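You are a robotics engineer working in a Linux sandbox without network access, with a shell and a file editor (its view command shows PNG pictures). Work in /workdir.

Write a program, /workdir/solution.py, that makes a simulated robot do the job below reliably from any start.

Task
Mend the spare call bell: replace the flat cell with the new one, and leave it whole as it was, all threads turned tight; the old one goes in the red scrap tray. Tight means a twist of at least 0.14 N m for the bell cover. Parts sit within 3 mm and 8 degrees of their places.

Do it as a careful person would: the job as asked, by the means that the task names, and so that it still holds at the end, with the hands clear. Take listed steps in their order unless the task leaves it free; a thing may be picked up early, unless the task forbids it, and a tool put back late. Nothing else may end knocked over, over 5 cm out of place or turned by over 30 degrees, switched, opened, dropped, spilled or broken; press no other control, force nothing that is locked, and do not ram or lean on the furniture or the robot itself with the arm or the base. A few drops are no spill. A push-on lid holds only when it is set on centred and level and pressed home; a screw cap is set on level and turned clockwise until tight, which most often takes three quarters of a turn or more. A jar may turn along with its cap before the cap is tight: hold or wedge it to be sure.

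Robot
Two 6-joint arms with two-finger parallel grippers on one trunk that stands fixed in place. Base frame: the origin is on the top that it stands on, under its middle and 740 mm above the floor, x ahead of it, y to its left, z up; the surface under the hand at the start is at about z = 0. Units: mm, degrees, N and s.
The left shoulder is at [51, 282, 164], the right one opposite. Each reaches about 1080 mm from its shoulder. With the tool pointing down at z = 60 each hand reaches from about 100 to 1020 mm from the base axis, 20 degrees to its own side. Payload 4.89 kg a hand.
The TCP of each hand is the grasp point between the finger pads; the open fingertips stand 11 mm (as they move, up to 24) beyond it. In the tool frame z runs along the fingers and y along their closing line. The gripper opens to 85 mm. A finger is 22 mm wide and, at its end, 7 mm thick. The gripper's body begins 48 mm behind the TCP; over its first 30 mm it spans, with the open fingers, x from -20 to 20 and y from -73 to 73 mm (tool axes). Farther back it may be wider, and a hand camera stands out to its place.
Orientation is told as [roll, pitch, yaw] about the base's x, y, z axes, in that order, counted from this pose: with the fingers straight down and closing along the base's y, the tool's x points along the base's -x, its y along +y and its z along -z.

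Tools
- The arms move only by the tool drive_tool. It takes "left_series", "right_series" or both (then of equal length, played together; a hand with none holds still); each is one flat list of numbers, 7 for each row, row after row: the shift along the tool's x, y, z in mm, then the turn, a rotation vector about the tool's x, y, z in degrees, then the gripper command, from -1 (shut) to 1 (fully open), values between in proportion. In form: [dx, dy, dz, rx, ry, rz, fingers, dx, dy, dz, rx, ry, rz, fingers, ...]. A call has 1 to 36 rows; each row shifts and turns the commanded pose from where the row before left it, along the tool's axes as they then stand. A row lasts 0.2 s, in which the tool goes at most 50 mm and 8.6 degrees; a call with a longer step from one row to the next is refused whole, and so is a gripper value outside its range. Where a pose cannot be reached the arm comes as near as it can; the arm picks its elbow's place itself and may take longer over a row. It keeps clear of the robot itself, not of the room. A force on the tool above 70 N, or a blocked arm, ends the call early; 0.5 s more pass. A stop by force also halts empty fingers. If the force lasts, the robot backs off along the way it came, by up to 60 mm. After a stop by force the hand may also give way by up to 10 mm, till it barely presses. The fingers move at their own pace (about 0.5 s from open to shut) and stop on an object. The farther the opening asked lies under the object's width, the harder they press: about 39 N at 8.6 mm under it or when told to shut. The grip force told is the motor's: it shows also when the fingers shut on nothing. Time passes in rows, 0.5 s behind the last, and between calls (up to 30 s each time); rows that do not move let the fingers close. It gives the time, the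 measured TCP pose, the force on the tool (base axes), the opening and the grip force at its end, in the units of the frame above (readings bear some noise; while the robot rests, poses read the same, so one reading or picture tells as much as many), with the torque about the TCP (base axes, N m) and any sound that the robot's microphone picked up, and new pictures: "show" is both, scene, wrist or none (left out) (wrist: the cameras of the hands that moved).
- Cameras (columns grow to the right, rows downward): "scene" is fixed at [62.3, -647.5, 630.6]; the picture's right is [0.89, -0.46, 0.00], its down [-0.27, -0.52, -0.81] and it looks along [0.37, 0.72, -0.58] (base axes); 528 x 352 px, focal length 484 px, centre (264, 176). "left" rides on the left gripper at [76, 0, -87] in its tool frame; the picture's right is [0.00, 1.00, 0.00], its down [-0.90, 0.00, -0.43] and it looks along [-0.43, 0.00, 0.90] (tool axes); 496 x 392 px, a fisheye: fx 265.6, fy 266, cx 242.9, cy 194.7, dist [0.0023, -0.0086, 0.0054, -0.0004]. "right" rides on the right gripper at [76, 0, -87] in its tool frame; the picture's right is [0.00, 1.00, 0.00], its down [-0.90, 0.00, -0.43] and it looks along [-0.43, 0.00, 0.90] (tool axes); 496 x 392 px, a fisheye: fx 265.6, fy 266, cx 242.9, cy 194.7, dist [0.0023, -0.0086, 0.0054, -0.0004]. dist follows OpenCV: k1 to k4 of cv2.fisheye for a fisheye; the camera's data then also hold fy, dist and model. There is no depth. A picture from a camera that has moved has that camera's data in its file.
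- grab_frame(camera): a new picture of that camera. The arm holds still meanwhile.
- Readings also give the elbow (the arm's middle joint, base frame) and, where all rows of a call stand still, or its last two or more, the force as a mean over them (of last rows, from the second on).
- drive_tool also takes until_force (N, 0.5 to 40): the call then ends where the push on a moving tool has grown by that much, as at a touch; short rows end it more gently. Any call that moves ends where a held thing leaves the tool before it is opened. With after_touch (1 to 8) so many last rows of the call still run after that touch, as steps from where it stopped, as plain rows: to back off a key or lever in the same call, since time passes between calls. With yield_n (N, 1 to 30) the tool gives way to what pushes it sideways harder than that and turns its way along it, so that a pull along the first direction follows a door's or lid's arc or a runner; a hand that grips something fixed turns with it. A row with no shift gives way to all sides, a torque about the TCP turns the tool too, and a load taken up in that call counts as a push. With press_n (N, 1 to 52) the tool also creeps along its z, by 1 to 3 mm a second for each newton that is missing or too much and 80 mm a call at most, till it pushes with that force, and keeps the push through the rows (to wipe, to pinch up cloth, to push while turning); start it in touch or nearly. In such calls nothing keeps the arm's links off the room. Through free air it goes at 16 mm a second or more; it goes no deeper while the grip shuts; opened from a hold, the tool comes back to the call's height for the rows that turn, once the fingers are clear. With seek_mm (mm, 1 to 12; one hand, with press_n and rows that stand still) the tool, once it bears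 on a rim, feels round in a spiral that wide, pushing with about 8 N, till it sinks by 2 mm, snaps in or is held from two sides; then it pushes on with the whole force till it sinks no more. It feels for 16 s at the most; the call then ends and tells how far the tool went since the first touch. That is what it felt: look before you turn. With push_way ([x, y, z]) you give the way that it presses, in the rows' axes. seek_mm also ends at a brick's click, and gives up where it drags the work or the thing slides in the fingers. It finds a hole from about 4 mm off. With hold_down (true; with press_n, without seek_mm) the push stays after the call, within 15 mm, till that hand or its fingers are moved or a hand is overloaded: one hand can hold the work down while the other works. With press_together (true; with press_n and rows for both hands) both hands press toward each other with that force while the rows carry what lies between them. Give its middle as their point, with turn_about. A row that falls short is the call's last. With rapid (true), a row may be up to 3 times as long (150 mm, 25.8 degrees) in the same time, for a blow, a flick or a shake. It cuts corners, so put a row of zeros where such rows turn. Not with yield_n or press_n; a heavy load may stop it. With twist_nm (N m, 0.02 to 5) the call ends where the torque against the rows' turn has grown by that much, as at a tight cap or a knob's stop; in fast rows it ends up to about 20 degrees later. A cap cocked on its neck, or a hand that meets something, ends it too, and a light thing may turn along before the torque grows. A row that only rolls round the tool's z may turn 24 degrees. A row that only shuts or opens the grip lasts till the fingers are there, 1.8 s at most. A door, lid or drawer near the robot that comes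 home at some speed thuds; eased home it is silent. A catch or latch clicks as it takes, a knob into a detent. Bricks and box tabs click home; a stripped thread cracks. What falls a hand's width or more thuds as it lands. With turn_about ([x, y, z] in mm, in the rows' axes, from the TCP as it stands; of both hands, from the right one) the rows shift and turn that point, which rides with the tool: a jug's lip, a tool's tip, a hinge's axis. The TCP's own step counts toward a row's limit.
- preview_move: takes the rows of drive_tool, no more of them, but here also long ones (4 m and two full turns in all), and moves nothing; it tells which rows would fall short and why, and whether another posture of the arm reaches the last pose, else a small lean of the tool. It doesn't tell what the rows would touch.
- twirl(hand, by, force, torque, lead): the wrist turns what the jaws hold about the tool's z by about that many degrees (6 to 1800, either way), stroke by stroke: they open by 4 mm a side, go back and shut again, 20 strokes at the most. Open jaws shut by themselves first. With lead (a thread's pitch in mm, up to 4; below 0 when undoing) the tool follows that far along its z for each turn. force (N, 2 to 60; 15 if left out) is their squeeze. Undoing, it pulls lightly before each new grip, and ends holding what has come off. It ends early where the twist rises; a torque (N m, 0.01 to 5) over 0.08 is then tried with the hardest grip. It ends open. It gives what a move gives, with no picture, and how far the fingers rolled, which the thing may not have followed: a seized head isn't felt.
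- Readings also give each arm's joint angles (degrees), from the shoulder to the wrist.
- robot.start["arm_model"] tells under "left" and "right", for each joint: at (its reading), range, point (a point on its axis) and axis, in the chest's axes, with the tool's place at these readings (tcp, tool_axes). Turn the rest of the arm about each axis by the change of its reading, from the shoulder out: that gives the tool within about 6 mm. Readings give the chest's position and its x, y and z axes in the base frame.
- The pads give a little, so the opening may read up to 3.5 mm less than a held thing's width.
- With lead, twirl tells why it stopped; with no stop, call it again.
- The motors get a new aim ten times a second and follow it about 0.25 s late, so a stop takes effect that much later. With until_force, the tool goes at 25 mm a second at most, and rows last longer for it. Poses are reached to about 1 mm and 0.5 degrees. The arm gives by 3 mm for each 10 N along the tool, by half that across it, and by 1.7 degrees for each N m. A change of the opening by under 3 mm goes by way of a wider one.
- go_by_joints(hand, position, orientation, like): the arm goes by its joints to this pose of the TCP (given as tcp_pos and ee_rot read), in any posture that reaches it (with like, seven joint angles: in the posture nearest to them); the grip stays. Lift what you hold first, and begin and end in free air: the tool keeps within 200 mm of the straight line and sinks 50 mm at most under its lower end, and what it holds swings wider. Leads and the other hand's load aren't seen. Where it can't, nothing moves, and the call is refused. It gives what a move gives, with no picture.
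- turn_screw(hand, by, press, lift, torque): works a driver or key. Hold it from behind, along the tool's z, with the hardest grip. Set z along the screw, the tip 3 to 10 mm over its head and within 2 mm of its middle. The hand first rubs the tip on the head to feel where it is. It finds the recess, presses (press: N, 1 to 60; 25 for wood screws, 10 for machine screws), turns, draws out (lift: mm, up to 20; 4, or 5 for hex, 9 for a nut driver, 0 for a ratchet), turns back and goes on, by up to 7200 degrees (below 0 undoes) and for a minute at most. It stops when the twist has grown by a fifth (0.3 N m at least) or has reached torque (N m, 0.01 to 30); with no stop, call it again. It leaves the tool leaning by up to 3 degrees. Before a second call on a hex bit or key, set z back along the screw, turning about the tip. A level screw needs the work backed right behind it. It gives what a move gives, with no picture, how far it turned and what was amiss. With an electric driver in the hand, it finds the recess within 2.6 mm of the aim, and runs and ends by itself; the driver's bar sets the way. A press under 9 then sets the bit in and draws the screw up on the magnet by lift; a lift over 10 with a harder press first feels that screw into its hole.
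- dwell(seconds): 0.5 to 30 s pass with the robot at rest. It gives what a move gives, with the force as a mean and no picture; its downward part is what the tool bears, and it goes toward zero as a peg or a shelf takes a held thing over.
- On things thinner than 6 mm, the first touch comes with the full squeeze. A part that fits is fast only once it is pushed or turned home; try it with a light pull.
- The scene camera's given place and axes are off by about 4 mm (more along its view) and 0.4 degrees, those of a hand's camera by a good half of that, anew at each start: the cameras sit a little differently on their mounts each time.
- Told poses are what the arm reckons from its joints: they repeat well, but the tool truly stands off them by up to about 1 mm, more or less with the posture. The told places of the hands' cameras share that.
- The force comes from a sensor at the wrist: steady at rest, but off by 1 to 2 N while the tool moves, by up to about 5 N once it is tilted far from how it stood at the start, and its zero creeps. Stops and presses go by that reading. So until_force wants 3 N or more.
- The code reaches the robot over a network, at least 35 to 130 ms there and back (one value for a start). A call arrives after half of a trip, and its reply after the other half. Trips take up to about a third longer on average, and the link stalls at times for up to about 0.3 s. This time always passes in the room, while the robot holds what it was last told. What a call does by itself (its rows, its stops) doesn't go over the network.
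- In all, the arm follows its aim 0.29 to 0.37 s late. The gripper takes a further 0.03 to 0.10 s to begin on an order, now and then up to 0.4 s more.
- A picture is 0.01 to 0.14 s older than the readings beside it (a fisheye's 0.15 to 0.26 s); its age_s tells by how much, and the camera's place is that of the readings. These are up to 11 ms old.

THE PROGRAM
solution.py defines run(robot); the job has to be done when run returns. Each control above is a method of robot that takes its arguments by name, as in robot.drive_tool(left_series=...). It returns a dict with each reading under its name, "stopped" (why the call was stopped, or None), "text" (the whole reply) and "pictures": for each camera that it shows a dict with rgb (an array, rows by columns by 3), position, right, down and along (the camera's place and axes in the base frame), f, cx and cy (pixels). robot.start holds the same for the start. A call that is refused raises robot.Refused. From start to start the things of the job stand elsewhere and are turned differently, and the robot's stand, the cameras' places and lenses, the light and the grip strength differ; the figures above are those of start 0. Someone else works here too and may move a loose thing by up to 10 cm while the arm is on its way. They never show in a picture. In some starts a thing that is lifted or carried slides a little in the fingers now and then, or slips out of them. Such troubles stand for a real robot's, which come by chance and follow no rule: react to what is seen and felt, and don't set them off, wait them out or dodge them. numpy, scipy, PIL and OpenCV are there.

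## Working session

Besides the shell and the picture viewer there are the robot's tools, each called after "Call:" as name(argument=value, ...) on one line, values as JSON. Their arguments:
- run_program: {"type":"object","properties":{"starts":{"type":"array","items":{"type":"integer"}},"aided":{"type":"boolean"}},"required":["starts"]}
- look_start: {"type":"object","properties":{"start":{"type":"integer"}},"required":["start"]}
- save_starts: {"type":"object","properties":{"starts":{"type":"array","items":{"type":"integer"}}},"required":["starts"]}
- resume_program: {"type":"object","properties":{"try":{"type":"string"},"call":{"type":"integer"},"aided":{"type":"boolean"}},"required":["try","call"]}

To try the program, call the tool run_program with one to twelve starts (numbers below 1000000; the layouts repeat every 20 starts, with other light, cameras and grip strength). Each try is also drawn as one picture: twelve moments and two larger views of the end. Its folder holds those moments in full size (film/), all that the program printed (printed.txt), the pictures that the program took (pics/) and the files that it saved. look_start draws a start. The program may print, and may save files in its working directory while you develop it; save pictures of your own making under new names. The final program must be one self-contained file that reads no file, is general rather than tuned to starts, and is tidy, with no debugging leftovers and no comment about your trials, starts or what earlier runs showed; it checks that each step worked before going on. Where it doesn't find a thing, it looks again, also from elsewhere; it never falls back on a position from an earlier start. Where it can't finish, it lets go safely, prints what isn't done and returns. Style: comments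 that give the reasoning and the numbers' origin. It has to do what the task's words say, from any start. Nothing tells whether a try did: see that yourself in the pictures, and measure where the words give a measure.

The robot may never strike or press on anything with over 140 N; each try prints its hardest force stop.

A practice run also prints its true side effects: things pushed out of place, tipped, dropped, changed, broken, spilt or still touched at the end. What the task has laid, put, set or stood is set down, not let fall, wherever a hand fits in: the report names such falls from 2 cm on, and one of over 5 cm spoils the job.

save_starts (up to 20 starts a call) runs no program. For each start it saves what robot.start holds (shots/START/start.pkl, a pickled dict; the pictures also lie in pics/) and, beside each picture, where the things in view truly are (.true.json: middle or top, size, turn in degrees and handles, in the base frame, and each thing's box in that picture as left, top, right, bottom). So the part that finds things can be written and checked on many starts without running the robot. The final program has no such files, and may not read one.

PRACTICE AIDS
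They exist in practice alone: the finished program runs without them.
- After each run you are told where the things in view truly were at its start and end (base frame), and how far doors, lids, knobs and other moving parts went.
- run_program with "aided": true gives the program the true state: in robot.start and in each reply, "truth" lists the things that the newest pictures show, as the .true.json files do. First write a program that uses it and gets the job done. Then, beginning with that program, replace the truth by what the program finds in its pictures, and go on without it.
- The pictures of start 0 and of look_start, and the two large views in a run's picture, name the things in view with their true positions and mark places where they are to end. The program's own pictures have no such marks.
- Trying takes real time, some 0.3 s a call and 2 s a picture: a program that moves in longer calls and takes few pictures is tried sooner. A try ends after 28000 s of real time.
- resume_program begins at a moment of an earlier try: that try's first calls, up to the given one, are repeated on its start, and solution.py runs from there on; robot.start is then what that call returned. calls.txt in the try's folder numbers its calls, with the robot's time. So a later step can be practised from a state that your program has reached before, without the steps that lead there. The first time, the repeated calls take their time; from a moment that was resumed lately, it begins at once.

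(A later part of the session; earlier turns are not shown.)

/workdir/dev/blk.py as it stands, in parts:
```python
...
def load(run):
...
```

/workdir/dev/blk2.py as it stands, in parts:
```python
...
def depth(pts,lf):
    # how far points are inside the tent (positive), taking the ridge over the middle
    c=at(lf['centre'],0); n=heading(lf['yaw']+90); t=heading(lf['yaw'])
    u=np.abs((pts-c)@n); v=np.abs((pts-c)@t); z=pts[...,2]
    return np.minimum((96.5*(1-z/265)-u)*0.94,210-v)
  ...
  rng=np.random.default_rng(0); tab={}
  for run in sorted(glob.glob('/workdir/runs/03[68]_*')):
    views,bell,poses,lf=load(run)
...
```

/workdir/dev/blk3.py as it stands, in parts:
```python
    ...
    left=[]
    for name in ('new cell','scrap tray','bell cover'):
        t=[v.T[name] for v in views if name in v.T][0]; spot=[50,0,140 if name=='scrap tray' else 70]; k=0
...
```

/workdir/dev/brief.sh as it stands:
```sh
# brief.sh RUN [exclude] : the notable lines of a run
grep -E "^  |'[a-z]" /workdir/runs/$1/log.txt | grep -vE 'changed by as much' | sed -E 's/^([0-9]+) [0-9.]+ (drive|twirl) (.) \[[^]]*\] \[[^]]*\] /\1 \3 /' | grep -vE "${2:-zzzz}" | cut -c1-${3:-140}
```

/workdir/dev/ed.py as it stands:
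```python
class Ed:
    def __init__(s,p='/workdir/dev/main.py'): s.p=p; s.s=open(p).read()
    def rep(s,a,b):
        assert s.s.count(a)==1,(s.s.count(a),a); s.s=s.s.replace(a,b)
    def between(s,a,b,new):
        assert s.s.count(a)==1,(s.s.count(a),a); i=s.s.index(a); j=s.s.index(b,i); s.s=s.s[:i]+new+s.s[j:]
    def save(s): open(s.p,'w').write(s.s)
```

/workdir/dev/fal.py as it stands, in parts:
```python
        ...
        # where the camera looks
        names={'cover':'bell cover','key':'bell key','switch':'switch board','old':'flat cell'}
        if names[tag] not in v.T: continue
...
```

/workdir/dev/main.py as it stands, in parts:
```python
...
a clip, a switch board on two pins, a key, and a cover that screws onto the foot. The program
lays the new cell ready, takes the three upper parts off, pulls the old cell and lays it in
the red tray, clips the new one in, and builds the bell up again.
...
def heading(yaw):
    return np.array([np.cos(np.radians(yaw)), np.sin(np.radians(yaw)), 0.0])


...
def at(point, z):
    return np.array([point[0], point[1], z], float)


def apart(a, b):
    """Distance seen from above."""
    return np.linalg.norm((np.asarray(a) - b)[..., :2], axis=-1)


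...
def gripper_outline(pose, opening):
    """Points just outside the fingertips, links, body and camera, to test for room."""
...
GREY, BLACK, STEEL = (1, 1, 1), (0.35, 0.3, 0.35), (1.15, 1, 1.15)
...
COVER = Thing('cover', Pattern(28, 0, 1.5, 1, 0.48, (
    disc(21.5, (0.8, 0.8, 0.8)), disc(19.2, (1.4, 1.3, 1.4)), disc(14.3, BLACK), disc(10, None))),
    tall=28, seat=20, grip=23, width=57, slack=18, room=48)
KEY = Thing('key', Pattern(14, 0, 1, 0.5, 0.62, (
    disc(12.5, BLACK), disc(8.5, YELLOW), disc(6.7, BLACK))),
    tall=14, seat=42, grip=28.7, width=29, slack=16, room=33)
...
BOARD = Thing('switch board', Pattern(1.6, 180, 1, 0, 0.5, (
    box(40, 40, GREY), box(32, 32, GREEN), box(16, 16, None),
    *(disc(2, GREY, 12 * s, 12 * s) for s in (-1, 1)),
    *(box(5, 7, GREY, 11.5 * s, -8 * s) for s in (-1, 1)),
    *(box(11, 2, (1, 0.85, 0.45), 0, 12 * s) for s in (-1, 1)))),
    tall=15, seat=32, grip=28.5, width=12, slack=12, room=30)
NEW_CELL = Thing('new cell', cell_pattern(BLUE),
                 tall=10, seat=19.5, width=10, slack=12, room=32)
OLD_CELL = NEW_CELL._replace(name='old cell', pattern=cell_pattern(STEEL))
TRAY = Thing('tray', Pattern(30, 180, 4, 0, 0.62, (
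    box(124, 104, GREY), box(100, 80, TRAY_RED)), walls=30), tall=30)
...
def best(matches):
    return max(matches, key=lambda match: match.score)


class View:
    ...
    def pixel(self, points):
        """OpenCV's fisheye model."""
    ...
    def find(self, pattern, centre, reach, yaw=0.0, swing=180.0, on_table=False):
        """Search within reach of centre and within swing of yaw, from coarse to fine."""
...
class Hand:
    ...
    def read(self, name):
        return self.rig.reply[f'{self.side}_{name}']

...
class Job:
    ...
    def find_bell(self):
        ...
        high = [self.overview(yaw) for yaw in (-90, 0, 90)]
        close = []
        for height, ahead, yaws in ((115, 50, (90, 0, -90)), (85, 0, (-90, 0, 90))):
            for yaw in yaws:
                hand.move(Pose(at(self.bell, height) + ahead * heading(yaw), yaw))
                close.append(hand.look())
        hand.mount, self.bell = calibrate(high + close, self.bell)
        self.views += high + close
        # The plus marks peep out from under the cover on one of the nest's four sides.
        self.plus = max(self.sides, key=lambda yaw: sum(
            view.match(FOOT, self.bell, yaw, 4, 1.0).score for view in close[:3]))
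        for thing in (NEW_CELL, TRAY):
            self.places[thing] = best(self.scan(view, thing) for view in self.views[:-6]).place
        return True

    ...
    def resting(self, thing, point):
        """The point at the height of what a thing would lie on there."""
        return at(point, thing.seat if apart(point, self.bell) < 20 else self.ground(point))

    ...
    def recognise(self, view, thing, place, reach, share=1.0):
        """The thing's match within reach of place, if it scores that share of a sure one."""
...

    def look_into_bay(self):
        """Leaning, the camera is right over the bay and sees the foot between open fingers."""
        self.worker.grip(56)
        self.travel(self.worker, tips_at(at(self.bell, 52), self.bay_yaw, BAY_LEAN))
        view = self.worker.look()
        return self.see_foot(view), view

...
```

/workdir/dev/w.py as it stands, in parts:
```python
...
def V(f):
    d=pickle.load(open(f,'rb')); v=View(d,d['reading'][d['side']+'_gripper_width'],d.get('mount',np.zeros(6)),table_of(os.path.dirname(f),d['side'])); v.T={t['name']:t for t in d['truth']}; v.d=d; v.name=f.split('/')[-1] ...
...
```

```bash
cd /workdir; for r in runs/041_*; do echo "== $r"; grep -E "    T |all guesses|sighting|MISHAP" $r/log.txt | cut -c1-80 | uniq -c | head -30; done 2>&1 | head -100; python3 - <<'E'
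import sys; sys.path.insert(0,'/workdir/dev')
from blk import *
from blk2 import depth
for run in sorted(glob.glob('/workdir/runs/041_*')):
    views,bell,poses,lf=load(run)
    print(run[-12:],sorted([(round(depth(gripper_outline(p,w),lf).max()),n) for n,p,w in poses])[-4:])
E
```

```text
== runs/041_start114
      1   == all guesses cover
      1   sighting 0.68 [254.8, -99.9, 20.0] 0.0
      1   sighting 0.42 [388.3, -133.7, 0.0] 0.0
      1   MISHAP no place within reach will do
      1   sighting 0.68 [254.8, -100.1, 20.0] 0.0
      1   sighting 0.42 [388.3, -133.5, 0.0] 0.0
      1   MISHAP no place within reach will do
      1   sighting 0.75 [254.8, -99.9, 20.0] 0.0
      1   sighting 0.42 [388.5, -133.7, 0.0] 0.0
      1   MISHAP no place within reach will do
      1   sighting 0.65 [255.0, -100.3, 20.0] 0.0
      1   == all guesses key
      1   sighting 0.83 [254.9, -100.1, 42.0] 0.0
      1   sighting 0.83 [255.1, -100.0, 42.0] 0.0
      1   sighting 0.82 [255.0, -100.4, 42.0] 0.0
      1   sighting 0.82 [255.4, -99.9, 42.0] 0.0
      1   == all guesses switch board
      1   == all guesses old cell
      1   sighting 0.73 [225.1, -130.2, 20.0] 48.44
      1   sighting 0.73 [224.6, -130.0, 20.0] 44.89
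      1   sighting 0.73 [224.4, -129.9, 20.0] 44.44
      1   sighting 0.72 [225.2, -130.8, 20.0] 44.44
      1   sighting 0.72 [225.0, -130.7, 20.0] 44.89
      1   sighting 0.74 [224.3, -129.7, 20.0] 43.11
== runs/041_start87
      1   == all guesses cover
      1   sighting 0.65 [354.6, 50.8, 20.0] 0.0
      1   sighting 0.65 [354.8, 50.8, 20.0] 0.0
      1   sighting 0.68 [354.8, 51.2, 20.0] 0.0
      1   sighting 0.7 [354.4, 51.0, 20.0] 0.0
      1   == all guesses key
      1   sighting 0.82 [354.9, 50.8, 42.0] 0.0
      1   sighting 0.82 [354.9, 50.6, 42.0] 0.0
      1   sighting 0.8 [355.0, 51.0, 42.0] 0.0
      1   sighting 0.82 [354.6, 50.9, 42.0] 0.0
      1   == all guesses switch board
      1   == all guesses old cell
      1   sighting 0.74 [324.6, 21.2, 20.0] 45.33
      1   sighting 0.73 [324.0, 21.6, 20.0] 44.44
      1   sighting 0.74 [323.8, 21.3, 20.0] 43.11
      1   sighting 0.7 [325.5, 20.3, 20.0] 47.56
      1   sighting 0.7 [325.1, 20.9, 20.0] 43.11
      1   sighting 0.72 [324.0, 22.4, 20.0] 40.89
== runs/041_start91
      1   == all guesses cover
      2   sighting 0.66 [354.2, 50.4, 20.0] 0.0
      1   sighting 0.69 [354.0, 50.4, 20.0] 0.0
      1   sighting 0.7 [354.0, 50.4, 20.0] 0.0
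      1   == all guesses key
      1   sighting 0.78 [354.0, 50.1, 42.0] 0.0
      1   sighting 0.78 [354.1, 50.3, 42.0] 0.0
      1   sighting 0.78 [354.2, 50.1, 42.0] 0.0
      1   sighting 0.8 [354.2, 50.4, 42.0] 0.0
      1   == all guesses switch board
      1   == all guesses old cell
      1   sighting 0.72 [323.4, 20.4, 20.0] 45.78
      1   sighting 0.73 [323.4, 20.9, 20.0] 43.11
      1   sighting 0.72 [324.2, 20.1, 20.0] 48.44
      1   sighting 0.69 [324.3, 19.9, 20.0] 45.33
      1   sighting 0.7 [324.2, 20.1, 20.0] 44.0
      1   sighting 0.73 [323.7, 21.7, 20.0] 41.78
== runs/041_start97
      1   == all guesses cover
      1   sighting 0.65 [254.6, 50.2, 20.0] 0.0
      1   sighting 0.42 [368.2, 65.6, 0.0] 0.0
      1   sighting 0.65 [254.6, 50.1, 20.0] 0.0
      1   sighting 0.42 [368.4, 65.6, 0.0] 0.0
      1   sighting 0.7 [254.4, 50.6, 20.0] 0.0
      1   sighting 0.42 [368.4, 65.6, 0.0] 0.0
      1   sighting 0.67 [254.6, 50.1, 20.0] 0.0
      1   == all guesses key
      1   sighting 0.86 [254.9, 50.0, 42.0] 0.0
      1   sighting 0.86 [254.8, 50.1, 42.0] 0.0
      1   sighting 0.84 [254.9, 50.2, 42.0] 0.0
      1   sighting 0.86 [254.6, 50.0, 42.0] 0.0
      1   == all guesses switch board
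      1   == all guesses old cell
      1   sighting 0.74 [224.4, 20.5, 20.0] 44.44
      1   sighting 0.74 [224.4, 21.0, 20.0] 43.56
      1   sighting 0.75 [224.9, 20.0, 20.0] 48.44
      1   sighting 0.73 [225.3, 19.7, 20.0] 45.33
      1   sighting 0.73 [224.8, 19.8, 20.0] 45.33
      1   sighting 0.73 [224.5, 21.9, 20.0] 39.56
041_start114 [(-55, 92), (-55, 93), (-54, 57), (-54, 58)]
/041_start87 [(-30, 121), (-30, 122), (-30, 149), (-30, 150)]
/041_start91 [(-34, 147), (-34, 148), (-33, 119), (-33, 120)]
/041_start97 [(-36, 59), (-36, 60), (-36, 67), (-36, 68)]
```

```bash
cd /workdir; cat > dev/fal2.py <<'E'
import sys,os; sys.path.insert(0,'/workdir/dev')
from w import *
res={}
for run in sorted(glob.glob('/workdir/runs/03[68]_*'))[::2]:
    fs=sorted(glob.glob(run+'/*.pkl'))
    tags=[os.path.basename(f)[4:-4] for f in fs]
    bay=[f for f,t in zip(fs,tags) if t=='look_into_bay']
    old=[f for f,t in zip(fs,tags) if t=='old'][0]
    cov=[f for f,t in zip(fs,tags) if t=='cover'][0]
    c=V(cov).T['bell cover']['centre']
    j=Job.__new__(Job)
    for name,f,things in (('cover on',cov,(NEW_CELL,OLD_CELL)),('old in bay',old,(NEW_CELL,))):
        v=V(f)
        for t in things:
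            m=j.recognise(v,t,at(c,20),45,0.1)
            res.setdefault((name,t.name),[]).append(m and (round(m.score,2),(m.place-c)[:2].round().tolist()))
    sw=[f for f,t in zip(fs,tags) if t=='switch']
    for f in sw:
        v=V(f)
        if 'new cell' in v.T and v.T['new cell']['centre'][2]>20 and v.T.get('switch board',{'centre':[0,0,0]})['centre'][2]<20 and apart(v.position,c)<40:
            ms=[v.find(OLD_CELL.pattern,at(c,20)+[sx*28,-28,0],10) for sx in (-1,1)]
            m=best(ms); res.setdefault(('open, at marks','old'),[]).append((round(m.score,2),(m.place-c)[:2].round().tolist(),round(v.find(NEW_CELL.pattern,m.place,1.5,m.yaw,0).score,2))); break
for k,l in res.items(): print(k,l)
E
python3 dev/fal2.py
```

```text
('cover on', 'new cell') [None, None, None, None, None, None, None, None, None, None, None, None]
('cover on', 'old cell') [(0.74, [-30.0, -28.0]), (0.74, [-28.0, -30.0]), (0.73, [-30.0, -28.0]), (0.73, [-31.0, -28.0]), (0.72, [-30.0, -29.0]), (0.73, [-31.0, -28.0]), (0.66, [-32.0, -29.0]), (0.66, [-31.0, -29.0]), (0.74, [-29.0, -29.0]), (0.67, [-31.0, -30.0]), (0.74, [-31.0, -27.0]), (0.75, [-30.0, -28.0])]
('old in bay', 'new cell') [None, None, None, None, None, None, None, None, None, None, None, None]
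('open, at marks', 'old') [(0.74, [-23.0, -30.0], 0.66), (0.73, [-31.0, -21.0], 0.65), (0.74, [-22.0, -29.0], 0.67), (0.72, [-32.0, -20.0], 0.65), (0.73, [-32.0, -21.0], 0.65), (0.72, [-33.0, -23.0], 0.64), (0.73, [-32.0, -21.0], 0.64), (0.72, [-24.0, -31.0], 0.64), (0.73, [-32.0, -20.0], 0.65), (0.74, [-31.0, -24.0], 0.63), (0.73, [-31.0, -23.0], 0.63), (0.73, [-31.0, -21.0], 0.63)]
```

```bash
cd /workdir; python3 - <<'E'
import sys; sys.path.insert(0,'/workdir/dev')
from ed import Ed
e=Ed()
e.rep("from functools import lru_cache\n","from copy import copy\nfrom functools import lru_cache\n")
e.rep('''    def match(self, pattern, centre''','''    def without(self, points, radius):
        """A copy in which level discs round these points are painted black."""
        view = copy(self)
        view.colour = self.colour.copy()
        rim = radius * np.array([heading(yaw) for yaw in range(0, 360, 30)])
        for point in points:
            cv2.fillConvexPoly(view.colour, np.int32(self.pixel(point + rim).round()), BLACK)
        return view

    def match(self, pattern, centre''')
e.rep('''    def scan(self, view, thing):
        """The likeliest place of a thing anywhere around the bell."""
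        return view.find(''','''    def unmarked(self, view):
        """The view without the foot's plus marks, which would pass for a cell's red end."""
        marks = [at(self.bell, 20) + 30 * heading(self.plus + turn) for turn in (-45, 45)]
        return view.without(marks, 7)

    def scan(self, view, thing):
        """The likeliest place of a thing anywhere around the bell."""
        return self.unmarked(view).find(''')
e.rep('''        match = view.find(thing.pattern, place, reach)
''','''        view = self.unmarked(view)
        match = view.find(thing.pattern, place, reach)
''')
e.save()
E
cat > dev/fal3.py <<'E'
import sys,os; sys.path.insert(0,'/workdir/dev')
from blk import *
res={}; diff={}
T={'cover':COVER,'key':KEY,'switch':BOARD,'old':OLD_CELL,'new':NEW_CELL}; N={'cover':'bell cover','key':'bell key','switch':'switch board','old':'flat cell','new':'new cell'}
for run in sorted(glob.glob('/workdir/runs/03[68]_*'))[::3]:
    views,bell,poses,lf=load(run)
    j=Job.__new__(Job); j.bell=bell; j.plus=270.
    fs=sorted(glob.glob(run+'/*.pkl')); tags=[os.path.basename(f)[4:-4] for f in fs]
    done=False
    for f,t in zip(fs,tags):
        if t not in T: continue
        v=V(f)
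        if N[t] in v.T and apart(v.T[N[t]]['centre'],bell)<5:
            p=at(bell,T[t].seat); a=v.find(T[t].pattern,p,10); b=j.unmarked(v).find(T[t].pattern,p,10)
            diff.setdefault(t,[]).append((b.score-a.score,apart(a.place,b.place)))
        if t=='switch' and not done and 'new cell' in v.T and v.T['new cell']['centre'][2]>20 and v.T.get('switch board',{'centre':[0,0,0]})['centre'][2]<20 and apart(v.position,bell)<40:
            done=True; u=j.unmarked(v)
            res.setdefault('marks',[]).append([round(best(u.find(c.pattern,at(bell,20)+[sx*28,-28,0],10) for sx in (-1,1)).score,2) for c in (OLD_CELL,NEW_CELL)])
print(res)
for k,l in diff.items(): l=np.array(l); print(k,len(l),'score change',l[:,0].min().round(3),l[:,0].max().round(3),'shift',l[:,1].max().round(2))
E
python3 dev/fal3.py; awk 'length>100' dev/main.py
```

```text
{'marks': [[0.29, 0.44], [0.3, 0.43], [0.3, 0.43], [0.29, 0.43], [0.3, 0.44], [0.3, 0.43], [0.29, 0.42], [0.32, 0.43]]}
cover 42 score change -0.077 0.003 shift 3.32
key 37 score change 0.0 0.0 shift 0.0
switch 24 score change 0.051 0.09 shift 0.28
old 8 score change 0.0 0.0 shift 0.0
new 16 score change 0.0 0.0 shift 0.0
```

```bash
cd /workdir; python3 - <<'E'
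import sys; sys.path.insert(0,'/workdir/dev')
from ed import Ed
e=Ed()
e.between("    def unmarked(self, view):","    def resting(",'''    def search(self, view, thing, place, reach, on_table=False):
        """Find a thing in a view; the foot's plus marks must not pass for a cell's red end."""
        if thing in (NEW_CELL, OLD_CELL):
            marks = [at(self.bell, 20) + 30 * heading(self.plus + turn) for turn in (-45, 45)]
            view = view.without(marks, 7)
        return view.find(thing.pattern, place, reach, on_table=on_table)

    def scan(self, view, thing):
        """The likeliest place of a thing anywhere around the bell."""
        return self.search(view, thing, self.bell, 330, on_table=thing is not TRAY)

''')
e.rep('''        view = self.unmarked(view)
        match = view.find(thing.pattern, place, reach)
''','''        match = self.search(view, thing, place, reach)
''')
e.save()
E
awk 'length>100' dev/main.py; cat dev/main.py dev/hook.py > solution.py; python3 -c "import ast;ast.parse(open('solution.py').read())"
```

```text
(no output)
```

Call:
run_program(starts=[101,102,103,104,105,106,107,108,109,110,111,112], aided=true)

```text
start 101: the program ran to its end; ended at 629 s after 403 calls; force stops 0; side effects: none; picture: runs/042_start101/film.png
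truly, at the start (base frame, mm): bell key middle [255.0, -100.0, 49.0], turned -90.0 degrees; new cell middle [389.0, -158.0, 5.0], turned 157.0 degrees; bell cover middle [255.0, -100.0, 34.0], turned -90.0 degrees; red scrap tray top [235.0, 100.0, 4.0], turned -90.0 degrees; bell leaflet middle [556.0, -163.0, 133.0], turned -91.0 degrees; cell rest middle [235.0, -260.0, 5.0], turned -90.0 degrees
truly, at the end (base frame, mm): bell key middle [255.0, -100.0, 49.0], turned -89.0 degrees; bell cover middle [255.0, -100.0, 34.0], turned -88.0 degrees; flat cell middle [232.0, 93.0, 9.0], turned -89.0 degrees; red scrap tray top [235.0, 99.0, 4.0], turned -90.0 degrees; cell rest middle [235.0, -260.0, 5.0], turned -90.0 degrees; bell leaflet middle [556.0, -163.0, 133.0], turned -91.0 degrees
The bell has its new cell and is closed tight; the old cell is in the tray.

start 102: the program ran to its end; ended at 583 s after 377 calls; force stops 0; side effects: none; picture: runs/042_start102/film.png
truly, at the start (base frame, mm): bell key middle [355.0, 0.0, 49.0], turned -90.0 degrees; new cell middle [264.0, -110.0, 5.0], turned 40.0 degrees; bell cover middle [355.0, 0.0, 34.0], turned -90.0 degrees; red scrap tray top [335.0, 200.0, 4.0], turned -90.0 degrees; bell leaflet middle [545.0, 8.0, 133.0], turned -99.0 degrees; scrap tray middle [335.0, 200.0, 15.0], turned -90.0 degrees; cell rest middle [335.0, -160.0, 5.0], turned -90.0 degrees; bell foot middle [355.0, 0.0, 24.0], turned -90.0 degrees
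truly, at the end (base frame, mm): bell key middle [355.0, -1.0, 49.0], turned -93.0 degrees; new cell middle [355.0, -1.0, 25.0], turned -89.0 degrees; bell cover middle [355.0, 0.0, 34.0], turned -81.0 degrees; flat cell middle [333.0, 211.0, 9.0], turned -93.0 degrees; red scrap tray top [335.0, 200.0, 4.0], turned -90.0 degrees; scrap tray middle [335.0, 200.0, 15.0], turned -90.0 degrees
The bell has its new cell and is closed tight; the old cell is in the tray.

start 103: the program ran to its end; ended at 599 s after 370 calls; force stops 0; side effects: none; picture: runs/042_start103/film.png
truly, at the start (base frame, mm): bell key middle [355.0, -100.0, 49.0], turned -90.0 degrees; new cell middle [272.0, -27.0, 5.0], turned 52.0 degrees; bell cover middle [355.0, -100.0, 34.0], turned -90.0 degrees; red scrap tray top [335.0, 100.0, 4.0], turned -90.0 degrees; bell leaflet middle [613.0, -153.0, 133.0], turned -74.0 degrees; scrap tray middle [335.0, 100.0, 15.0], turned -90.0 degrees; cell rest middle [335.0, -260.0, 5.0], turned -90.0 degrees; bell foot middle [355.0, -100.0, 24.0], turned -90.0 degrees
truly, at the end (base frame, mm): bell key middle [355.0, -99.0, 49.0], turned -92.0 degrees; bell cover middle [355.0, -100.0, 34.0], turned -90.0 degrees; flat cell middle [336.0, 91.0, 9.0], turned -93.0 degrees; red scrap tray top [335.0, 100.0, 4.0], turned -90.0 degrees; cell rest middle [335.0, -260.0, 5.0], turned -90.0 degrees
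mishap 247 the new cell slipped from the fingers
The bell has its new cell and is closed tight; the old cell is in the tray.

start 104: the program ran to its end; ended at 723 s after 463 calls; force stops 0; side effects: none; picture: runs/042_start104/film.png
truly, at the start (base frame, mm): bell key middle [305.0, -50.0, 49.0], turned -90.0 degrees; new cell middle [194.0, -61.0, 5.0], turned 63.0 degrees; bell cover middle [305.0, -50.0, 34.0], turned -90.0 degrees; red scrap tray top [285.0, 150.0, 4.0], turned -90.0 degrees; bell leaflet middle [561.0, -22.0, 133.0], turned -77.0 degrees; scrap tray middle [285.0, 150.0, 15.0], turned -90.0 degrees; bell foot middle [305.0, -50.0, 24.0], turned -90.0 degrees; cell rest middle [285.0, -210.0, 5.0], turned -90.0 degrees
truly, at the end (base frame, mm): bell key middle [305.0, -50.0, 49.0], turned -89.0 degrees; bell cover middle [305.0, -50.0, 34.0], turned -115.0 degrees; flat cell middle [285.0, 145.0, 9.0], turned -91.0 degrees; red scrap tray top [286.0, 148.0, 4.0], turned -90.0 degrees
mishap 243 the new cell is no longer where it lay
The bell has its new cell and is closed tight; the old cell is in the tray.

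start 105: the program ran to its end; ended at 574 s after 375 calls; force stops 0; side effects: none; picture: runs/042_start105/film.png
truly, at the start (base frame, mm): bell key middle [255.0, -50.0, 49.0], turned -90.0 degrees; bell cover middle [255.0, -50.0, 34.0], turned -90.0 degrees; red scrap tray top [235.0, 150.0, 4.0], turned -90.0 degrees; bell leaflet middle [454.0, 84.0, 133.0], turned -84.0 degrees
truly, at the end (base frame, mm): bell key middle [255.0, -51.0, 49.0], turned -88.0 degrees; bell cover middle [255.0, -50.0, 34.0], turned -95.0 degrees; flat cell middle [234.0, 148.0, 9.0], turned -91.0 degrees; red scrap tray top [235.0, 148.0, 4.0], turned -90.0 degrees
The bell has its new cell and is closed tight; the old cell is in the tray.

start 106: the program ran to its end; ended at 563 s after 372 calls; force stops 0; side effects: none; picture: runs/042_start106/film.png
truly, at the start (base frame, mm): bell key middle [355.0, 0.0, 49.0], turned -90.0 degrees; new cell middle [280.0, -102.0, 5.0], turned -94.0 degrees; bell cover middle [355.0, 0.0, 34.0], turned -90.0 degrees; red scrap tray top [335.0, 200.0, 4.0], turned -90.0 degrees; bell leaflet middle [575.0, -49.0, 133.0], turned -78.0 degrees; scrap tray middle [335.0, 200.0, 15.0], turned -90.0 degrees; cell rest middle [335.0, -160.0, 5.0], turned -90.0 degrees; bell foot middle [355.0, 0.0, 24.0], turned -90.0 degrees
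truly, at the end (base frame, mm): bell key middle [355.0, 0.0, 49.0], turned -91.0 degrees; new cell middle [355.0, 0.0, 25.0], turned -89.0 degrees; bell cover middle [355.0, 0.0, 34.0], turned -89.0 degrees; flat cell middle [337.0, 209.0, 9.0], turned -93.0 degrees; red scrap tray top [335.0, 200.0, 4.0], turned -90.0 degrees; scrap tray middle [335.0, 200.0, 15.0], turned -90.0 degrees
The bell has its new cell and is closed tight; the old cell is in the tray.

start 107: the program ran to its end; ended at 638 s after 388 calls; force stops 0; side effects: none; picture: runs/042_start107/film.png
truly, at the start (base frame, mm): bell key middle [355.0, 50.0, 49.0], turned -90.0 degrees; new cell middle [269.0, -172.0, 5.0], turned -158.0 degrees; bell cover middle [355.0, 50.0, 34.0], turned -90.0 degrees; red scrap tray top [335.0, 250.0, 4.0], turned -90.0 degrees; bell leaflet middle [535.0, 106.0, 133.0], turned -101.0 degrees; cell rest middle [335.0, -110.0, 5.0], turned -90.0 degrees; bell foot middle [355.0, 50.0, 24.0], turned -90.0 degrees; scrap tray middle [335.0, 250.0, 15.0], turned -90.0 degrees
truly, at the end (base frame, mm): bell key middle [355.0, 50.0, 49.0], turned -87.0 degrees; new cell middle [355.0, 49.0, 25.0], turned -89.0 degrees; bell cover middle [355.0, 50.0, 34.0], turned -86.0 degrees; flat cell middle [334.0, 260.0, 9.0], turned -93.0 degrees; red scrap tray top [335.0, 250.0, 4.0], turned -90.0 degrees; scrap tray middle [335.0, 250.0, 15.0], turned -90.0 degrees
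The bell has its new cell and is closed tight; the old cell is in the tray.

start 108: the program ran to its end; ended at 569 s after 388 calls; force stops 0; side effects: none; picture: runs/042_start108/film.png
truly, at the start (base frame, mm): bell key middle [355.0, 100.0, 49.0], turned -90.0 degrees; new cell middle [266.0, 162.0, 5.0], turned -102.0 degrees; bell cover middle [355.0, 100.0, 34.0], turned -90.0 degrees; red scrap tray top [335.0, 300.0, 4.0], turned -90.0 degrees; bell leaflet middle [551.0, 61.0, 133.0], turned -106.0 degrees; bell foot middle [355.0, 100.0, 24.0], turned -90.0 degrees; cell rest middle [335.0, -60.0, 5.0], turned -90.0 degrees; scrap tray middle [335.0, 300.0, 15.0], turned -90.0 degrees
truly, at the end (base frame, mm): bell key middle [355.0, 100.0, 49.0], turned -91.0 degrees; new cell middle [355.0, 100.0, 25.0], turned -89.0 degrees; bell cover middle [355.0, 100.0, 34.0], turned -92.0 degrees; flat cell middle [336.0, 309.0, 9.0], turned -92.0 degrees; red scrap tray top [335.0, 300.0, 4.0], turned -90.0 degrees; scrap tray middle [335.0, 300.0, 15.0], turned -90.0 degrees
The bell has its new cell and is closed tight; the old cell is in the tray.

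start 109: the program ran to its end; ended at 592 s after 404 calls; force stops 0; side effects: none; picture: runs/042_start109/film.png
truly, at the start (base frame, mm): bell key middle [255.0, -50.0, 49.0], turned -90.0 degrees; new cell middle [418.0, -202.0, 5.0], turned -92.0 degrees; bell cover middle [255.0, -50.0, 34.0], turned -90.0 degrees; red scrap tray top [235.0, 150.0, 4.0], turned -90.0 degrees; bell leaflet middle [481.0, 65.0, 133.0], turned -83.0 degrees; scrap tray middle [235.0, 150.0, 15.0], turned -90.0 degrees; cell rest middle [235.0, -210.0, 5.0], turned -90.0 degrees
truly, at the end (base frame, mm): bell key middle [256.0, -50.0, 49.0], turned -87.0 degrees; bell cover middle [255.0, -50.0, 34.0], turned -89.0 degrees; flat cell middle [241.0, 146.0, 9.0], turned -96.0 degrees; red scrap tray top [235.0, 149.0, 4.0], turned -90.0 degrees
The bell has its new cell and is closed tight; the old cell is in the tray.

start 110: the program ran to its end; ended at 614 s after 383 calls; force stops 0; side effects: none; picture: runs/042_start110/film.png
truly, at the start (base frame, mm): bell key middle [355.0, 50.0, 49.0], turned -90.0 degrees; new cell middle [210.0, 45.0, 5.0], turned -108.0 degrees; bell cover middle [355.0, 50.0, 34.0], turned -90.0 degrees; red scrap tray top [335.0, 250.0, 4.0], turned -90.0 degrees; bell leaflet middle [599.0, 15.0, 133.0], turned -79.0 degrees; bell foot middle [355.0, 50.0, 24.0], turned -90.0 degrees; cell rest middle [335.0, -110.0, 5.0], turned -90.0 degrees
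truly, at the end (base frame, mm): bell key middle [355.0, 50.0, 49.0], turned -89.0 degrees; bell cover middle [355.0, 50.0, 34.0], turned -88.0 degrees; flat cell middle [336.0, 258.0, 9.0], turned -94.0 degrees; red scrap tray top [335.0, 250.0, 4.0], turned -90.0 degrees; scrap tray middle [335.0, 250.0, 15.0], turned -90.0 degrees
The bell has its new cell and is closed tight; the old cell is in the tray.

start 111: the program ran to its end; ended at 674 s after 416 calls; force stops 0; side effects: none; picture: runs/042_start111/film.png
truly, at the start (base frame, mm): bell key middle [355.0, 50.0, 49.0], turned -90.0 degrees; new cell middle [444.0, -174.0, 5.0], turned -100.0 degrees; bell cover middle [355.0, 50.0, 34.0], turned -90.0 degrees; red scrap tray top [335.0, 250.0, 4.0], turned -90.0 degrees; cell rest middle [335.0, -110.0, 5.0], turned -90.0 degrees; bell leaflet middle [552.0, 174.0, 133.0], turned -102.0 degrees; bell foot middle [355.0, 50.0, 24.0], turned -90.0 degrees
truly, at the end (base frame, mm): bell key middle [356.0, 50.0, 49.0], turned -82.0 degrees; bell cover middle [355.0, 50.0, 34.0], turned -89.0 degrees; flat cell middle [335.0, 259.0, 9.0], turned -92.0 degrees; red scrap tray top [335.0, 250.0, 4.0], turned -90.0 degrees; scrap tray middle [335.0, 250.0, 15.0], turned -90.0 degrees; bell leaflet middle [552.0, 174.0, 133.0], turned -102.0 degrees
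mishap 319 the key slipped from the fingers
The bell has its new cell and is closed tight; the old cell is in the tray.

start 112: the program ran to its end; ended at 568 s after 389 calls; force stops 0; side effects: none; picture: runs/042_start112/film.png
truly, at the start (base frame, mm): bell key middle [305.0, -50.0, 49.0], turned -90.0 degrees; new cell middle [316.0, -109.0, 9.0], turned -172.0 degrees; bell cover middle [305.0, -50.0, 34.0], turned -90.0 degrees; red scrap tray top [285.0, 150.0, 4.0], turned -90.0 degrees; bell leaflet middle [551.0, -88.0, 133.0], turned -83.0 degrees; scrap tray middle [285.0, 150.0, 15.0], turned -90.0 degrees; cell rest middle [285.0, -210.0, 5.0], turned -90.0 degrees
truly, at the end (base frame, mm): bell key middle [306.0, -50.0, 49.0], turned -87.0 degrees; bell cover middle [305.0, -50.0, 34.0], turned -87.0 degrees; flat cell middle [285.0, 145.0, 9.0], turned -90.0 degrees; red scrap tray top [286.0, 148.0, 4.0], turned -90.0 degrees
The bell has its new cell and is closed tight; the old cell is in the tray.
```

```bash
cd /workdir; cat > dev/audit.py <<'E'
import sys,os,re,glob,pickle,numpy as np
for run in sorted(glob.glob('/workdir/runs/%s_*'%sys.argv[1])):
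    first={}; last={}; far={}
    for f in sorted(glob.glob(run+'/*.pkl')):
        for t in pickle.load(open(f,'rb'))['truth']:
            if 'centre' not in t: continue
            first.setdefault(t['name'],t); last[t['name']]=t
            far[t['name']]=max(far.get(t['name'],0),float(np.linalg.norm(np.array(t['centre'])-first[t['name']]['centre'])))
    log=open(run+'/log.txt').read()
    by={k:round(v,1) for k,v in far.items() if k in ('bell leaflet','cell rest','scrap tray','bell foot') and v>1.5}
    c=np.array(first['bell cover']['centre']); 
    end={k.split()[-1]:((np.array(last[k]['centre'])-[c[0],c[1],0]).astype(int).tolist(),int(last[k]['yaw'])) for k in ('new cell','switch board','bell key','bell cover')}
    print(os.path.basename(run),'moved',by,end,re.findall(r"fingers rolled: (\d+)",log))
E
python3 dev/audit.py 042; for s in 103 111; do bash dev/brief.sh 042_start$s 'chose|  no ' 110 | grep -B3 -A7 MISHAP; echo; done
```

```text
042_start101 moved {} {'cell': ([0, 0, 25], -88), 'board': ([1, -1, 39], -90), 'key': ([0, 0, 49], -89), 'cover': ([0, 0, 34], -88)} ['703']
042_start102 moved {} {'cell': ([0, -1, 25], -89), 'board': ([1, 0, 39], -90), 'key': ([0, -1, 49], -93), 'cover': ([0, 0, 34], -81)} ['725']
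042_start103 moved {} {'cell': ([0, -1, 25], -87), 'board': ([0, 0, 39], -90), 'key': ([0, 1, 49], -92), 'cover': ([0, 0, 34], -90)} ['687']
042_start104 moved {'scrap tray': 2.2} {'cell': ([0, -1, 25], -90), 'board': ([1, -1, 39], -90), 'key': ([0, 0, 49], -89), 'cover': ([0, 0, 34], -115)} ['747']
042_start105 moved {'scrap tray': 2.0} {'cell': ([0, -1, 25], -90), 'board': ([0, -1, 39], -90), 'key': ([0, -1, 49], -88), 'cover': ([0, 0, 34], -95)} ['692']
042_start106 moved {} {'cell': ([0, 0, 25], -89), 'board': ([1, 0, 39], -90), 'key': ([0, 0, 49], -91), 'cover': ([0, 0, 34], -89)} ['728']
042_start107 moved {} {'cell': ([0, -1, 25], -89), 'board': ([1, 0, 39], -90), 'key': ([0, 0, 49], -87), 'cover': ([0, 0, 34], -86)} ['725']
042_start108 moved {} {'cell': ([0, 0, 25], -89), 'board': ([0, 0, 39], -91), 'key': ([0, 0, 49], -91), 'cover': ([0, 0, 34], -92)} ['720']
042_start109 moved {} {'cell': ([0, -1, 25], -90), 'board': ([1, -1, 39], -90), 'key': ([1, 0, 49], -87), 'cover': ([0, 0, 34], -89)} ['693']
042_start110 moved {} {'cell': ([0, -1, 25], -90), 'board': ([0, -1, 39], -90), 'key': ([0, 0, 49], -89), 'cover': ([0, 0, 34], -88)} ['725']
042_start111 moved {} {'cell': ([0, -1, 25], -91), 'board': ([1, -1, 39], -90), 'key': ([1, 0, 49], -82), 'cover': ([0, 0, 34], -89)} ['727']
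042_start112 moved {'scrap tray': 2.2} {'cell': ([0, -1, 25], -87), 'board': ([1, 0, 39], -91), 'key': ([1, 0, 49], -87), 'cover': ([0, 0, 34], -87)} ['691']
  touch l None tips [260.4, -98.0, 0.3] tcp 25.1
    T new cell [355.0, -100.0, 43.0] -90.0 32
247 l F [2.4, -0.3, 2.0] w 0.0 29.9 ['stopped in row 1 (left hand): the held thing left the tool; the commande
  MISHAP the new cell slipped from the fingers
  == fit the new cell
    T new cell [355.0, -100.0, 30.0] -88.0 12
  see new cell 0.89 [355.9, -99.5, 19.5] -86.67
  see foot 0.89 [355.6, -99.8, 0.0] 270.0
  see foot 0.88 [355.6, -100.3, 0.0] 270.0
  touch l None tips [355.8, -100.8, 29.3] tcp 54.3
  == fit the new cell

  see key 0.78 [267.9, 105.2, 0.0] 0.0
  grip right key 2.21 [267.9, 105.2, 28.7] 0.0 0.0 29
319 r F [-0.5, -0.3, -0.1] w 23.2 0.2 ['stopped in row 10 (right hand): the held thing left the tool; the comm
  MISHAP the key slipped from the fingers
  == put the key back
    T bell key [266.0, 104.0, 7.0] -83.0 0
  see key NONE (0.1285528540611267, array([362.075,  49.375,  20.   ]))
  see key 0.79 [266.5, 104.0, 0.0] 0.0
  see switch board 0.69 [356.6, 49.0, 32.0] -89.78
  see foot 0.83 [356.2, 48.8, 0.0] 270.0
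  see foot 0.84 [356.4, 48.6, 0.0] 270.0
```

Call:
run_program(starts=[133,134,135,136,137,138,139,140,157,158,154,147], aided=true)

```text
start 133: the program ran to its end; ended at 746 s after 465 calls; force stops 0; side effects: none; picture: runs/043_start133/film.png
truly, at the start (base frame, mm): bell key middle [355.0, -50.0, 49.0], turned -90.0 degrees; new cell middle [471.0, -92.0, 5.0], turned 54.0 degrees; bell cover middle [355.0, -50.0, 34.0], turned -90.0 degrees; red scrap tray top [335.0, 150.0, 4.0], turned -90.0 degrees; bell leaflet middle [660.0, -19.0, 133.0], turned -87.0 degrees; scrap tray middle [335.0, 150.0, 15.0], turned -90.0 degrees; cell rest middle [335.0, -210.0, 5.0], turned -90.0 degrees; bell foot middle [355.0, -50.0, 24.0], turned -90.0 degrees
truly, at the end (base frame, mm): bell key middle [354.0, -50.0, 49.0], turned -91.0 degrees; bell cover middle [355.0, -50.0, 34.0], turned -91.0 degrees; flat cell middle [338.0, 141.0, 9.0], turned -94.0 degrees; red scrap tray top [335.0, 150.0, 4.0], turned -90.0 degrees; cell rest middle [335.0, -210.0, 5.0], turned -90.0 degrees
mishap 305 the switch board does not go down on its seat
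The bell has its new cell and is closed tight; the old cell is in the tray.

start 134: the program ran to its end; ended at 648 s after 449 calls; force stops 0; side effects: none; picture: runs/043_start134/film.png
truly, at the start (base frame, mm): bell key middle [255.0, -100.0, 49.0], turned -90.0 degrees; new cell middle [113.0, -248.0, 5.0], turned -121.0 degrees; bell cover middle [255.0, -100.0, 34.0], turned -90.0 degrees; red scrap tray top [235.0, 100.0, 4.0], turned -90.0 degrees; bell leaflet middle [460.0, -40.0, 133.0], turned -86.0 degrees; bell foot middle [255.0, -100.0, 24.0], turned -90.0 degrees; scrap tray middle [235.0, 100.0, 15.0], turned -90.0 degrees; cell rest middle [235.0, -260.0, 5.0], turned -90.0 degrees
truly, at the end (base frame, mm): bell key middle [255.0, -100.0, 49.0], turned -83.0 degrees; bell cover middle [255.0, -100.0, 34.0], turned -86.0 degrees; flat cell middle [230.0, 93.0, 9.0], turned -89.0 degrees; red scrap tray top [238.0, 99.0, 4.0], turned -90.0 degrees; cell rest middle [235.0, -260.0, 5.0], turned -90.0 degrees
The bell has its new cell and is closed tight; the old cell is in the tray.

start 135: the program ran to its end; ended at 590 s after 367 calls; force stops 0; side effects: none; picture: runs/043_start135/film.png
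truly, at the start (base frame, mm): bell key middle [355.0, 50.0, 49.0], turned -90.0 degrees; new cell middle [331.0, 155.0, 5.0], turned 95.0 degrees; bell cover middle [355.0, 50.0, 34.0], turned -90.0 degrees; red scrap tray top [335.0, 250.0, 4.0], turned -90.0 degrees; bell leaflet middle [551.0, 80.0, 133.0], turned -80.0 degrees; scrap tray middle [335.0, 250.0, 15.0], turned -90.0 degrees; bell foot middle [355.0, 50.0, 24.0], turned -90.0 degrees; cell rest middle [335.0, -110.0, 5.0], turned -90.0 degrees
truly, at the end (base frame, mm): bell key middle [356.0, 49.0, 49.0], turned -90.0 degrees; new cell middle [355.0, 49.0, 25.0], turned -91.0 degrees; bell cover middle [355.0, 50.0, 34.0], turned -89.0 degrees; flat cell middle [333.0, 260.0, 9.0], turned -94.0 degrees; red scrap tray top [335.0, 250.0, 4.0], turned -90.0 degrees; scrap tray middle [335.0, 250.0, 15.0], turned -90.0 degrees
The bell has its new cell and is closed tight; the old cell is in the tray.

start 136: the program ran to its end; ended at 702 s after 470 calls; force stops 0; side effects: none; picture: runs/043_start136/film.png
truly, at the start (base frame, mm): bell key middle [255.0, -50.0, 49.0], turned -90.0 degrees; new cell middle [315.0, 74.0, 5.0], turned -20.0 degrees; bell cover middle [255.0, -50.0, 34.0], turned -90.0 degrees; red scrap tray top [235.0, 150.0, 4.0], turned -90.0 degrees; bell leaflet middle [462.0, 30.0, 133.0], turned -92.0 degrees; scrap tray middle [235.0, 150.0, 15.0], turned -90.0 degrees
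truly, at the end (base frame, mm): bell key middle [255.0, -50.0, 49.0], turned -94.0 degrees; bell cover middle [255.0, -50.0, 34.0], turned -89.0 degrees; flat cell middle [229.0, 147.0, 9.0], turned -87.0 degrees; red scrap tray top [236.0, 149.0, 4.0], turned -90.0 degrees
mishap 347 the fingers missed the key
The bell has its new cell and is closed tight; the old cell is in the tray.

start 137: the program ran to its end; ended at 651 s after 436 calls; force stops 0; side effects: none; picture: runs/043_start137/film.png
truly, at the start (base frame, mm): bell key middle [255.0, 50.0, 49.0], turned -90.0 degrees; new cell middle [110.0, -118.0, 8.0], turned 108.0 degrees; bell cover middle [255.0, 50.0, 34.0], turned -90.0 degrees; red scrap tray top [235.0, 250.0, 4.0], turned -90.0 degrees; bell leaflet middle [467.0, 131.0, 133.0], turned -105.0 degrees
truly, at the end (base frame, mm): bell key middle [255.0, 50.0, 49.0], turned -81.0 degrees; bell cover middle [255.0, 50.0, 34.0], turned -81.0 degrees; flat cell middle [232.0, 260.0, 9.0], turned -94.0 degrees; red scrap tray top [235.0, 250.0, 4.0], turned -90.0 degrees; bell leaflet middle [467.0, 131.0, 133.0], turned -105.0 degrees; scrap tray middle [235.0, 250.0, 15.0], turned -90.0 degrees
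mishap 240 the new cell is no longer where it lay
The bell has its new cell and is closed tight; the old cell is in the tray.

start 138: the program ran to its end; ended at 658 s after 425 calls; force stops 0; side effects: none; picture: runs/043_start138/film.png
truly, at the start (base frame, mm): bell key middle [205.0, 0.0, 49.0], turned -90.0 degrees; new cell middle [49.0, -142.0, 5.0], turned -138.0 degrees; bell cover middle [205.0, 0.0, 34.0], turned -90.0 degrees; red scrap tray top [185.0, 200.0, 4.0], turned -90.0 degrees; bell leaflet middle [403.0, 120.0, 133.0], turned -95.0 degrees
truly, at the end (base frame, mm): bell key middle [205.0, -1.0, 49.0], turned -87.0 degrees; bell cover middle [205.0, 0.0, 34.0], turned -92.0 degrees; flat cell middle [187.0, 209.0, 9.0], turned -93.0 degrees; red scrap tray top [185.0, 200.0, 4.0], turned -90.0 degrees; bell leaflet middle [403.0, 120.0, 133.0], turned -95.0 degrees
mishap 52 the fingers missed the new cell
The bell has its new cell and is closed tight; the old cell is in the tray.

start 139: the program ran to its end; ended at 600 s after 414 calls; force stops 0; side effects: none; picture: runs/043_start139/film.png
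truly, at the start (base frame, mm): bell key middle [255.0, -50.0, 49.0], turned -90.0 degrees; new cell middle [83.0, -116.0, 5.0], turned -68.0 degrees; bell cover middle [255.0, -50.0, 34.0], turned -90.0 degrees; red scrap tray top [235.0, 150.0, 4.0], turned -90.0 degrees; bell leaflet middle [496.0, 64.0, 133.0], turned -79.0 degrees; scrap tray middle [235.0, 150.0, 15.0], turned -90.0 degrees; bell foot middle [255.0, -50.0, 24.0], turned -90.0 degrees
truly, at the end (base frame, mm): bell key middle [255.0, -50.0, 49.0], turned -87.0 degrees; bell cover middle [255.0, -50.0, 34.0], turned -90.0 degrees; flat cell middle [237.0, 146.0, 9.0], turned -95.0 degrees; red scrap tray top [235.0, 149.0, 4.0], turned -90.0 degrees
The bell has its new cell and is closed tight; the old cell is in the tray.

start 140: the program ran to its end; ended at 572 s after 374 calls; force stops 0; side effects: none; picture: runs/043_start140/film.png
truly, at the start (base frame, mm): bell key middle [255.0, 0.0, 49.0], turned -90.0 degrees; new cell middle [297.0, -100.0, 5.0], turned -45.0 degrees; bell cover middle [255.0, 0.0, 34.0], turned -90.0 degrees; red scrap tray top [235.0, 200.0, 4.0], turned -90.0 degrees; bell leaflet middle [502.0, -70.0, 133.0], turned -71.0 degrees; cell rest middle [235.0, -160.0, 5.0], turned -90.0 degrees
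truly, at the end (base frame, mm): bell key middle [254.0, 0.0, 49.0], turned -85.0 degrees; new cell middle [255.0, 0.0, 25.0], turned -91.0 degrees; bell cover middle [255.0, 0.0, 34.0], turned -95.0 degrees; flat cell middle [232.0, 207.0, 9.0], turned -93.0 degrees; red scrap tray top [235.0, 200.0, 4.0], turned -90.0 degrees
mishap 147 the key slipped from the fingers
mishap 176 the switch board slipped from the fingers
The bell has its new cell and is closed tight; the old cell is in the tray.

start 157: the program ran to its end; ended at 581 s after 392 calls; force stops 0; side effects: none; picture: runs/043_start157/film.png
truly, at the start (base frame, mm): bell key middle [255.0, 50.0, 49.0], turned -90.0 degrees; new cell middle [110.0, -118.0, 8.0], turned 108.0 degrees; bell cover middle [255.0, 50.0, 34.0], turned -90.0 degrees; red scrap tray top [235.0, 250.0, 4.0], turned -90.0 degrees; bell leaflet middle [467.0, 131.0, 133.0], turned -105.0 degrees; scrap tray middle [235.0, 250.0, 15.0], turned -90.0 degrees; bell foot middle [255.0, 50.0, 24.0], turned -90.0 degrees
truly, at the end (base frame, mm): bell key middle [254.0, 50.0, 49.0], turned -88.0 degrees; new cell middle [255.0, 49.0, 25.0], turned -90.0 degrees; bell cover middle [255.0, 50.0, 34.0], turned -89.0 degrees; flat cell middle [234.0, 259.0, 9.0], turned -93.0 degrees; red scrap tray top [235.0, 250.0, 4.0], turned -90.0 degrees; bell leaflet middle [467.0, 131.0, 133.0], turned -105.0 degrees; scrap tray middle [235.0, 250.0, 15.0], turned -90.0 degrees
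The bell has its new cell and is closed tight; the old cell is in the tray.

start 158: the program ran to its end; ended at 686 s after 455 calls; force stops 0; side effects: none; picture: runs/043_start158/film.png
truly, at the start (base frame, mm): bell key middle [205.0, 0.0, 49.0], turned -90.0 degrees; new cell middle [49.0, -142.0, 5.0], turned -138.0 degrees; bell cover middle [205.0, 0.0, 34.0], turned -90.0 degrees; red scrap tray top [185.0, 200.0, 4.0], turned -90.0 degrees; bell leaflet middle [403.0, 120.0, 133.0], turned -95.0 degrees; scrap tray middle [185.0, 200.0, 15.0], turned -90.0 degrees
truly, at the end (base frame, mm): bell key middle [205.0, 0.0, 49.0], turned -90.0 degrees; bell cover middle [205.0, 0.0, 34.0], turned -87.0 degrees; flat cell middle [184.0, 208.0, 9.0], turned -94.0 degrees; red scrap tray top [185.0, 200.0, 4.0], turned -90.0 degrees; bell leaflet middle [403.0, 120.0, 133.0], turned -95.0 degrees
mishap 336 the fingers missed the key
The bell has its new cell and is closed tight; the old cell is in the tray.

start 154: the program ran to its end; ended at 610 s after 418 calls; force stops 0; side effects: none; picture: runs/043_start154/film.png
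truly, at the start (base frame, mm): bell key middle [255.0, -100.0, 49.0], turned -90.0 degrees; new cell middle [113.0, -248.0, 5.0], turned -121.0 degrees; bell cover middle [255.0, -100.0, 34.0], turned -90.0 degrees; red scrap tray top [235.0, 100.0, 4.0], turned -90.0 degrees; bell leaflet middle [460.0, -40.0, 133.0], turned -86.0 degrees; bell foot middle [255.0, -100.0, 24.0], turned -90.0 degrees; scrap tray middle [235.0, 100.0, 15.0], turned -90.0 degrees; cell rest middle [235.0, -260.0, 5.0], turned -90.0 degrees
truly, at the end (base frame, mm): bell key middle [255.0, -100.0, 49.0], turned -88.0 degrees; bell cover middle [255.0, -100.0, 34.0], turned -92.0 degrees; flat cell middle [234.0, 94.0, 9.0], turned -89.0 degrees; red scrap tray top [236.0, 99.0, 4.0], turned -90.0 degrees; cell rest middle [235.0, -260.0, 5.0], turned -90.0 degrees
The bell has its new cell and is closed tight; the old cell is in the tray.

start 147: the program ran to its end; ended at 587 s after 389 calls; force stops 0; side effects: none; picture: runs/043_start147/film.png
truly, at the start (base frame, mm): bell key middle [355.0, 50.0, 49.0], turned -90.0 degrees; new cell middle [269.0, -172.0, 5.0], turned -158.0 degrees; bell cover middle [355.0, 50.0, 34.0], turned -90.0 degrees; red scrap tray top [335.0, 250.0, 4.0], turned -90.0 degrees; bell leaflet middle [535.0, 106.0, 133.0], turned -101.0 degrees; cell rest middle [335.0, -110.0, 5.0], turned -90.0 degrees; bell foot middle [355.0, 50.0, 24.0], turned -90.0 degrees
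truly, at the end (base frame, mm): bell key middle [355.0, 49.0, 49.0], turned -92.0 degrees; bell cover middle [355.0, 50.0, 34.0], turned -92.0 degrees; flat cell middle [335.0, 260.0, 9.0], turned -93.0 degrees; red scrap tray top [335.0, 250.0, 4.0], turned -90.0 degrees; scrap tray middle [335.0, 250.0, 15.0], turned -90.0 degrees
The bell has its new cell and is closed tight; the old cell is in the tray.
```

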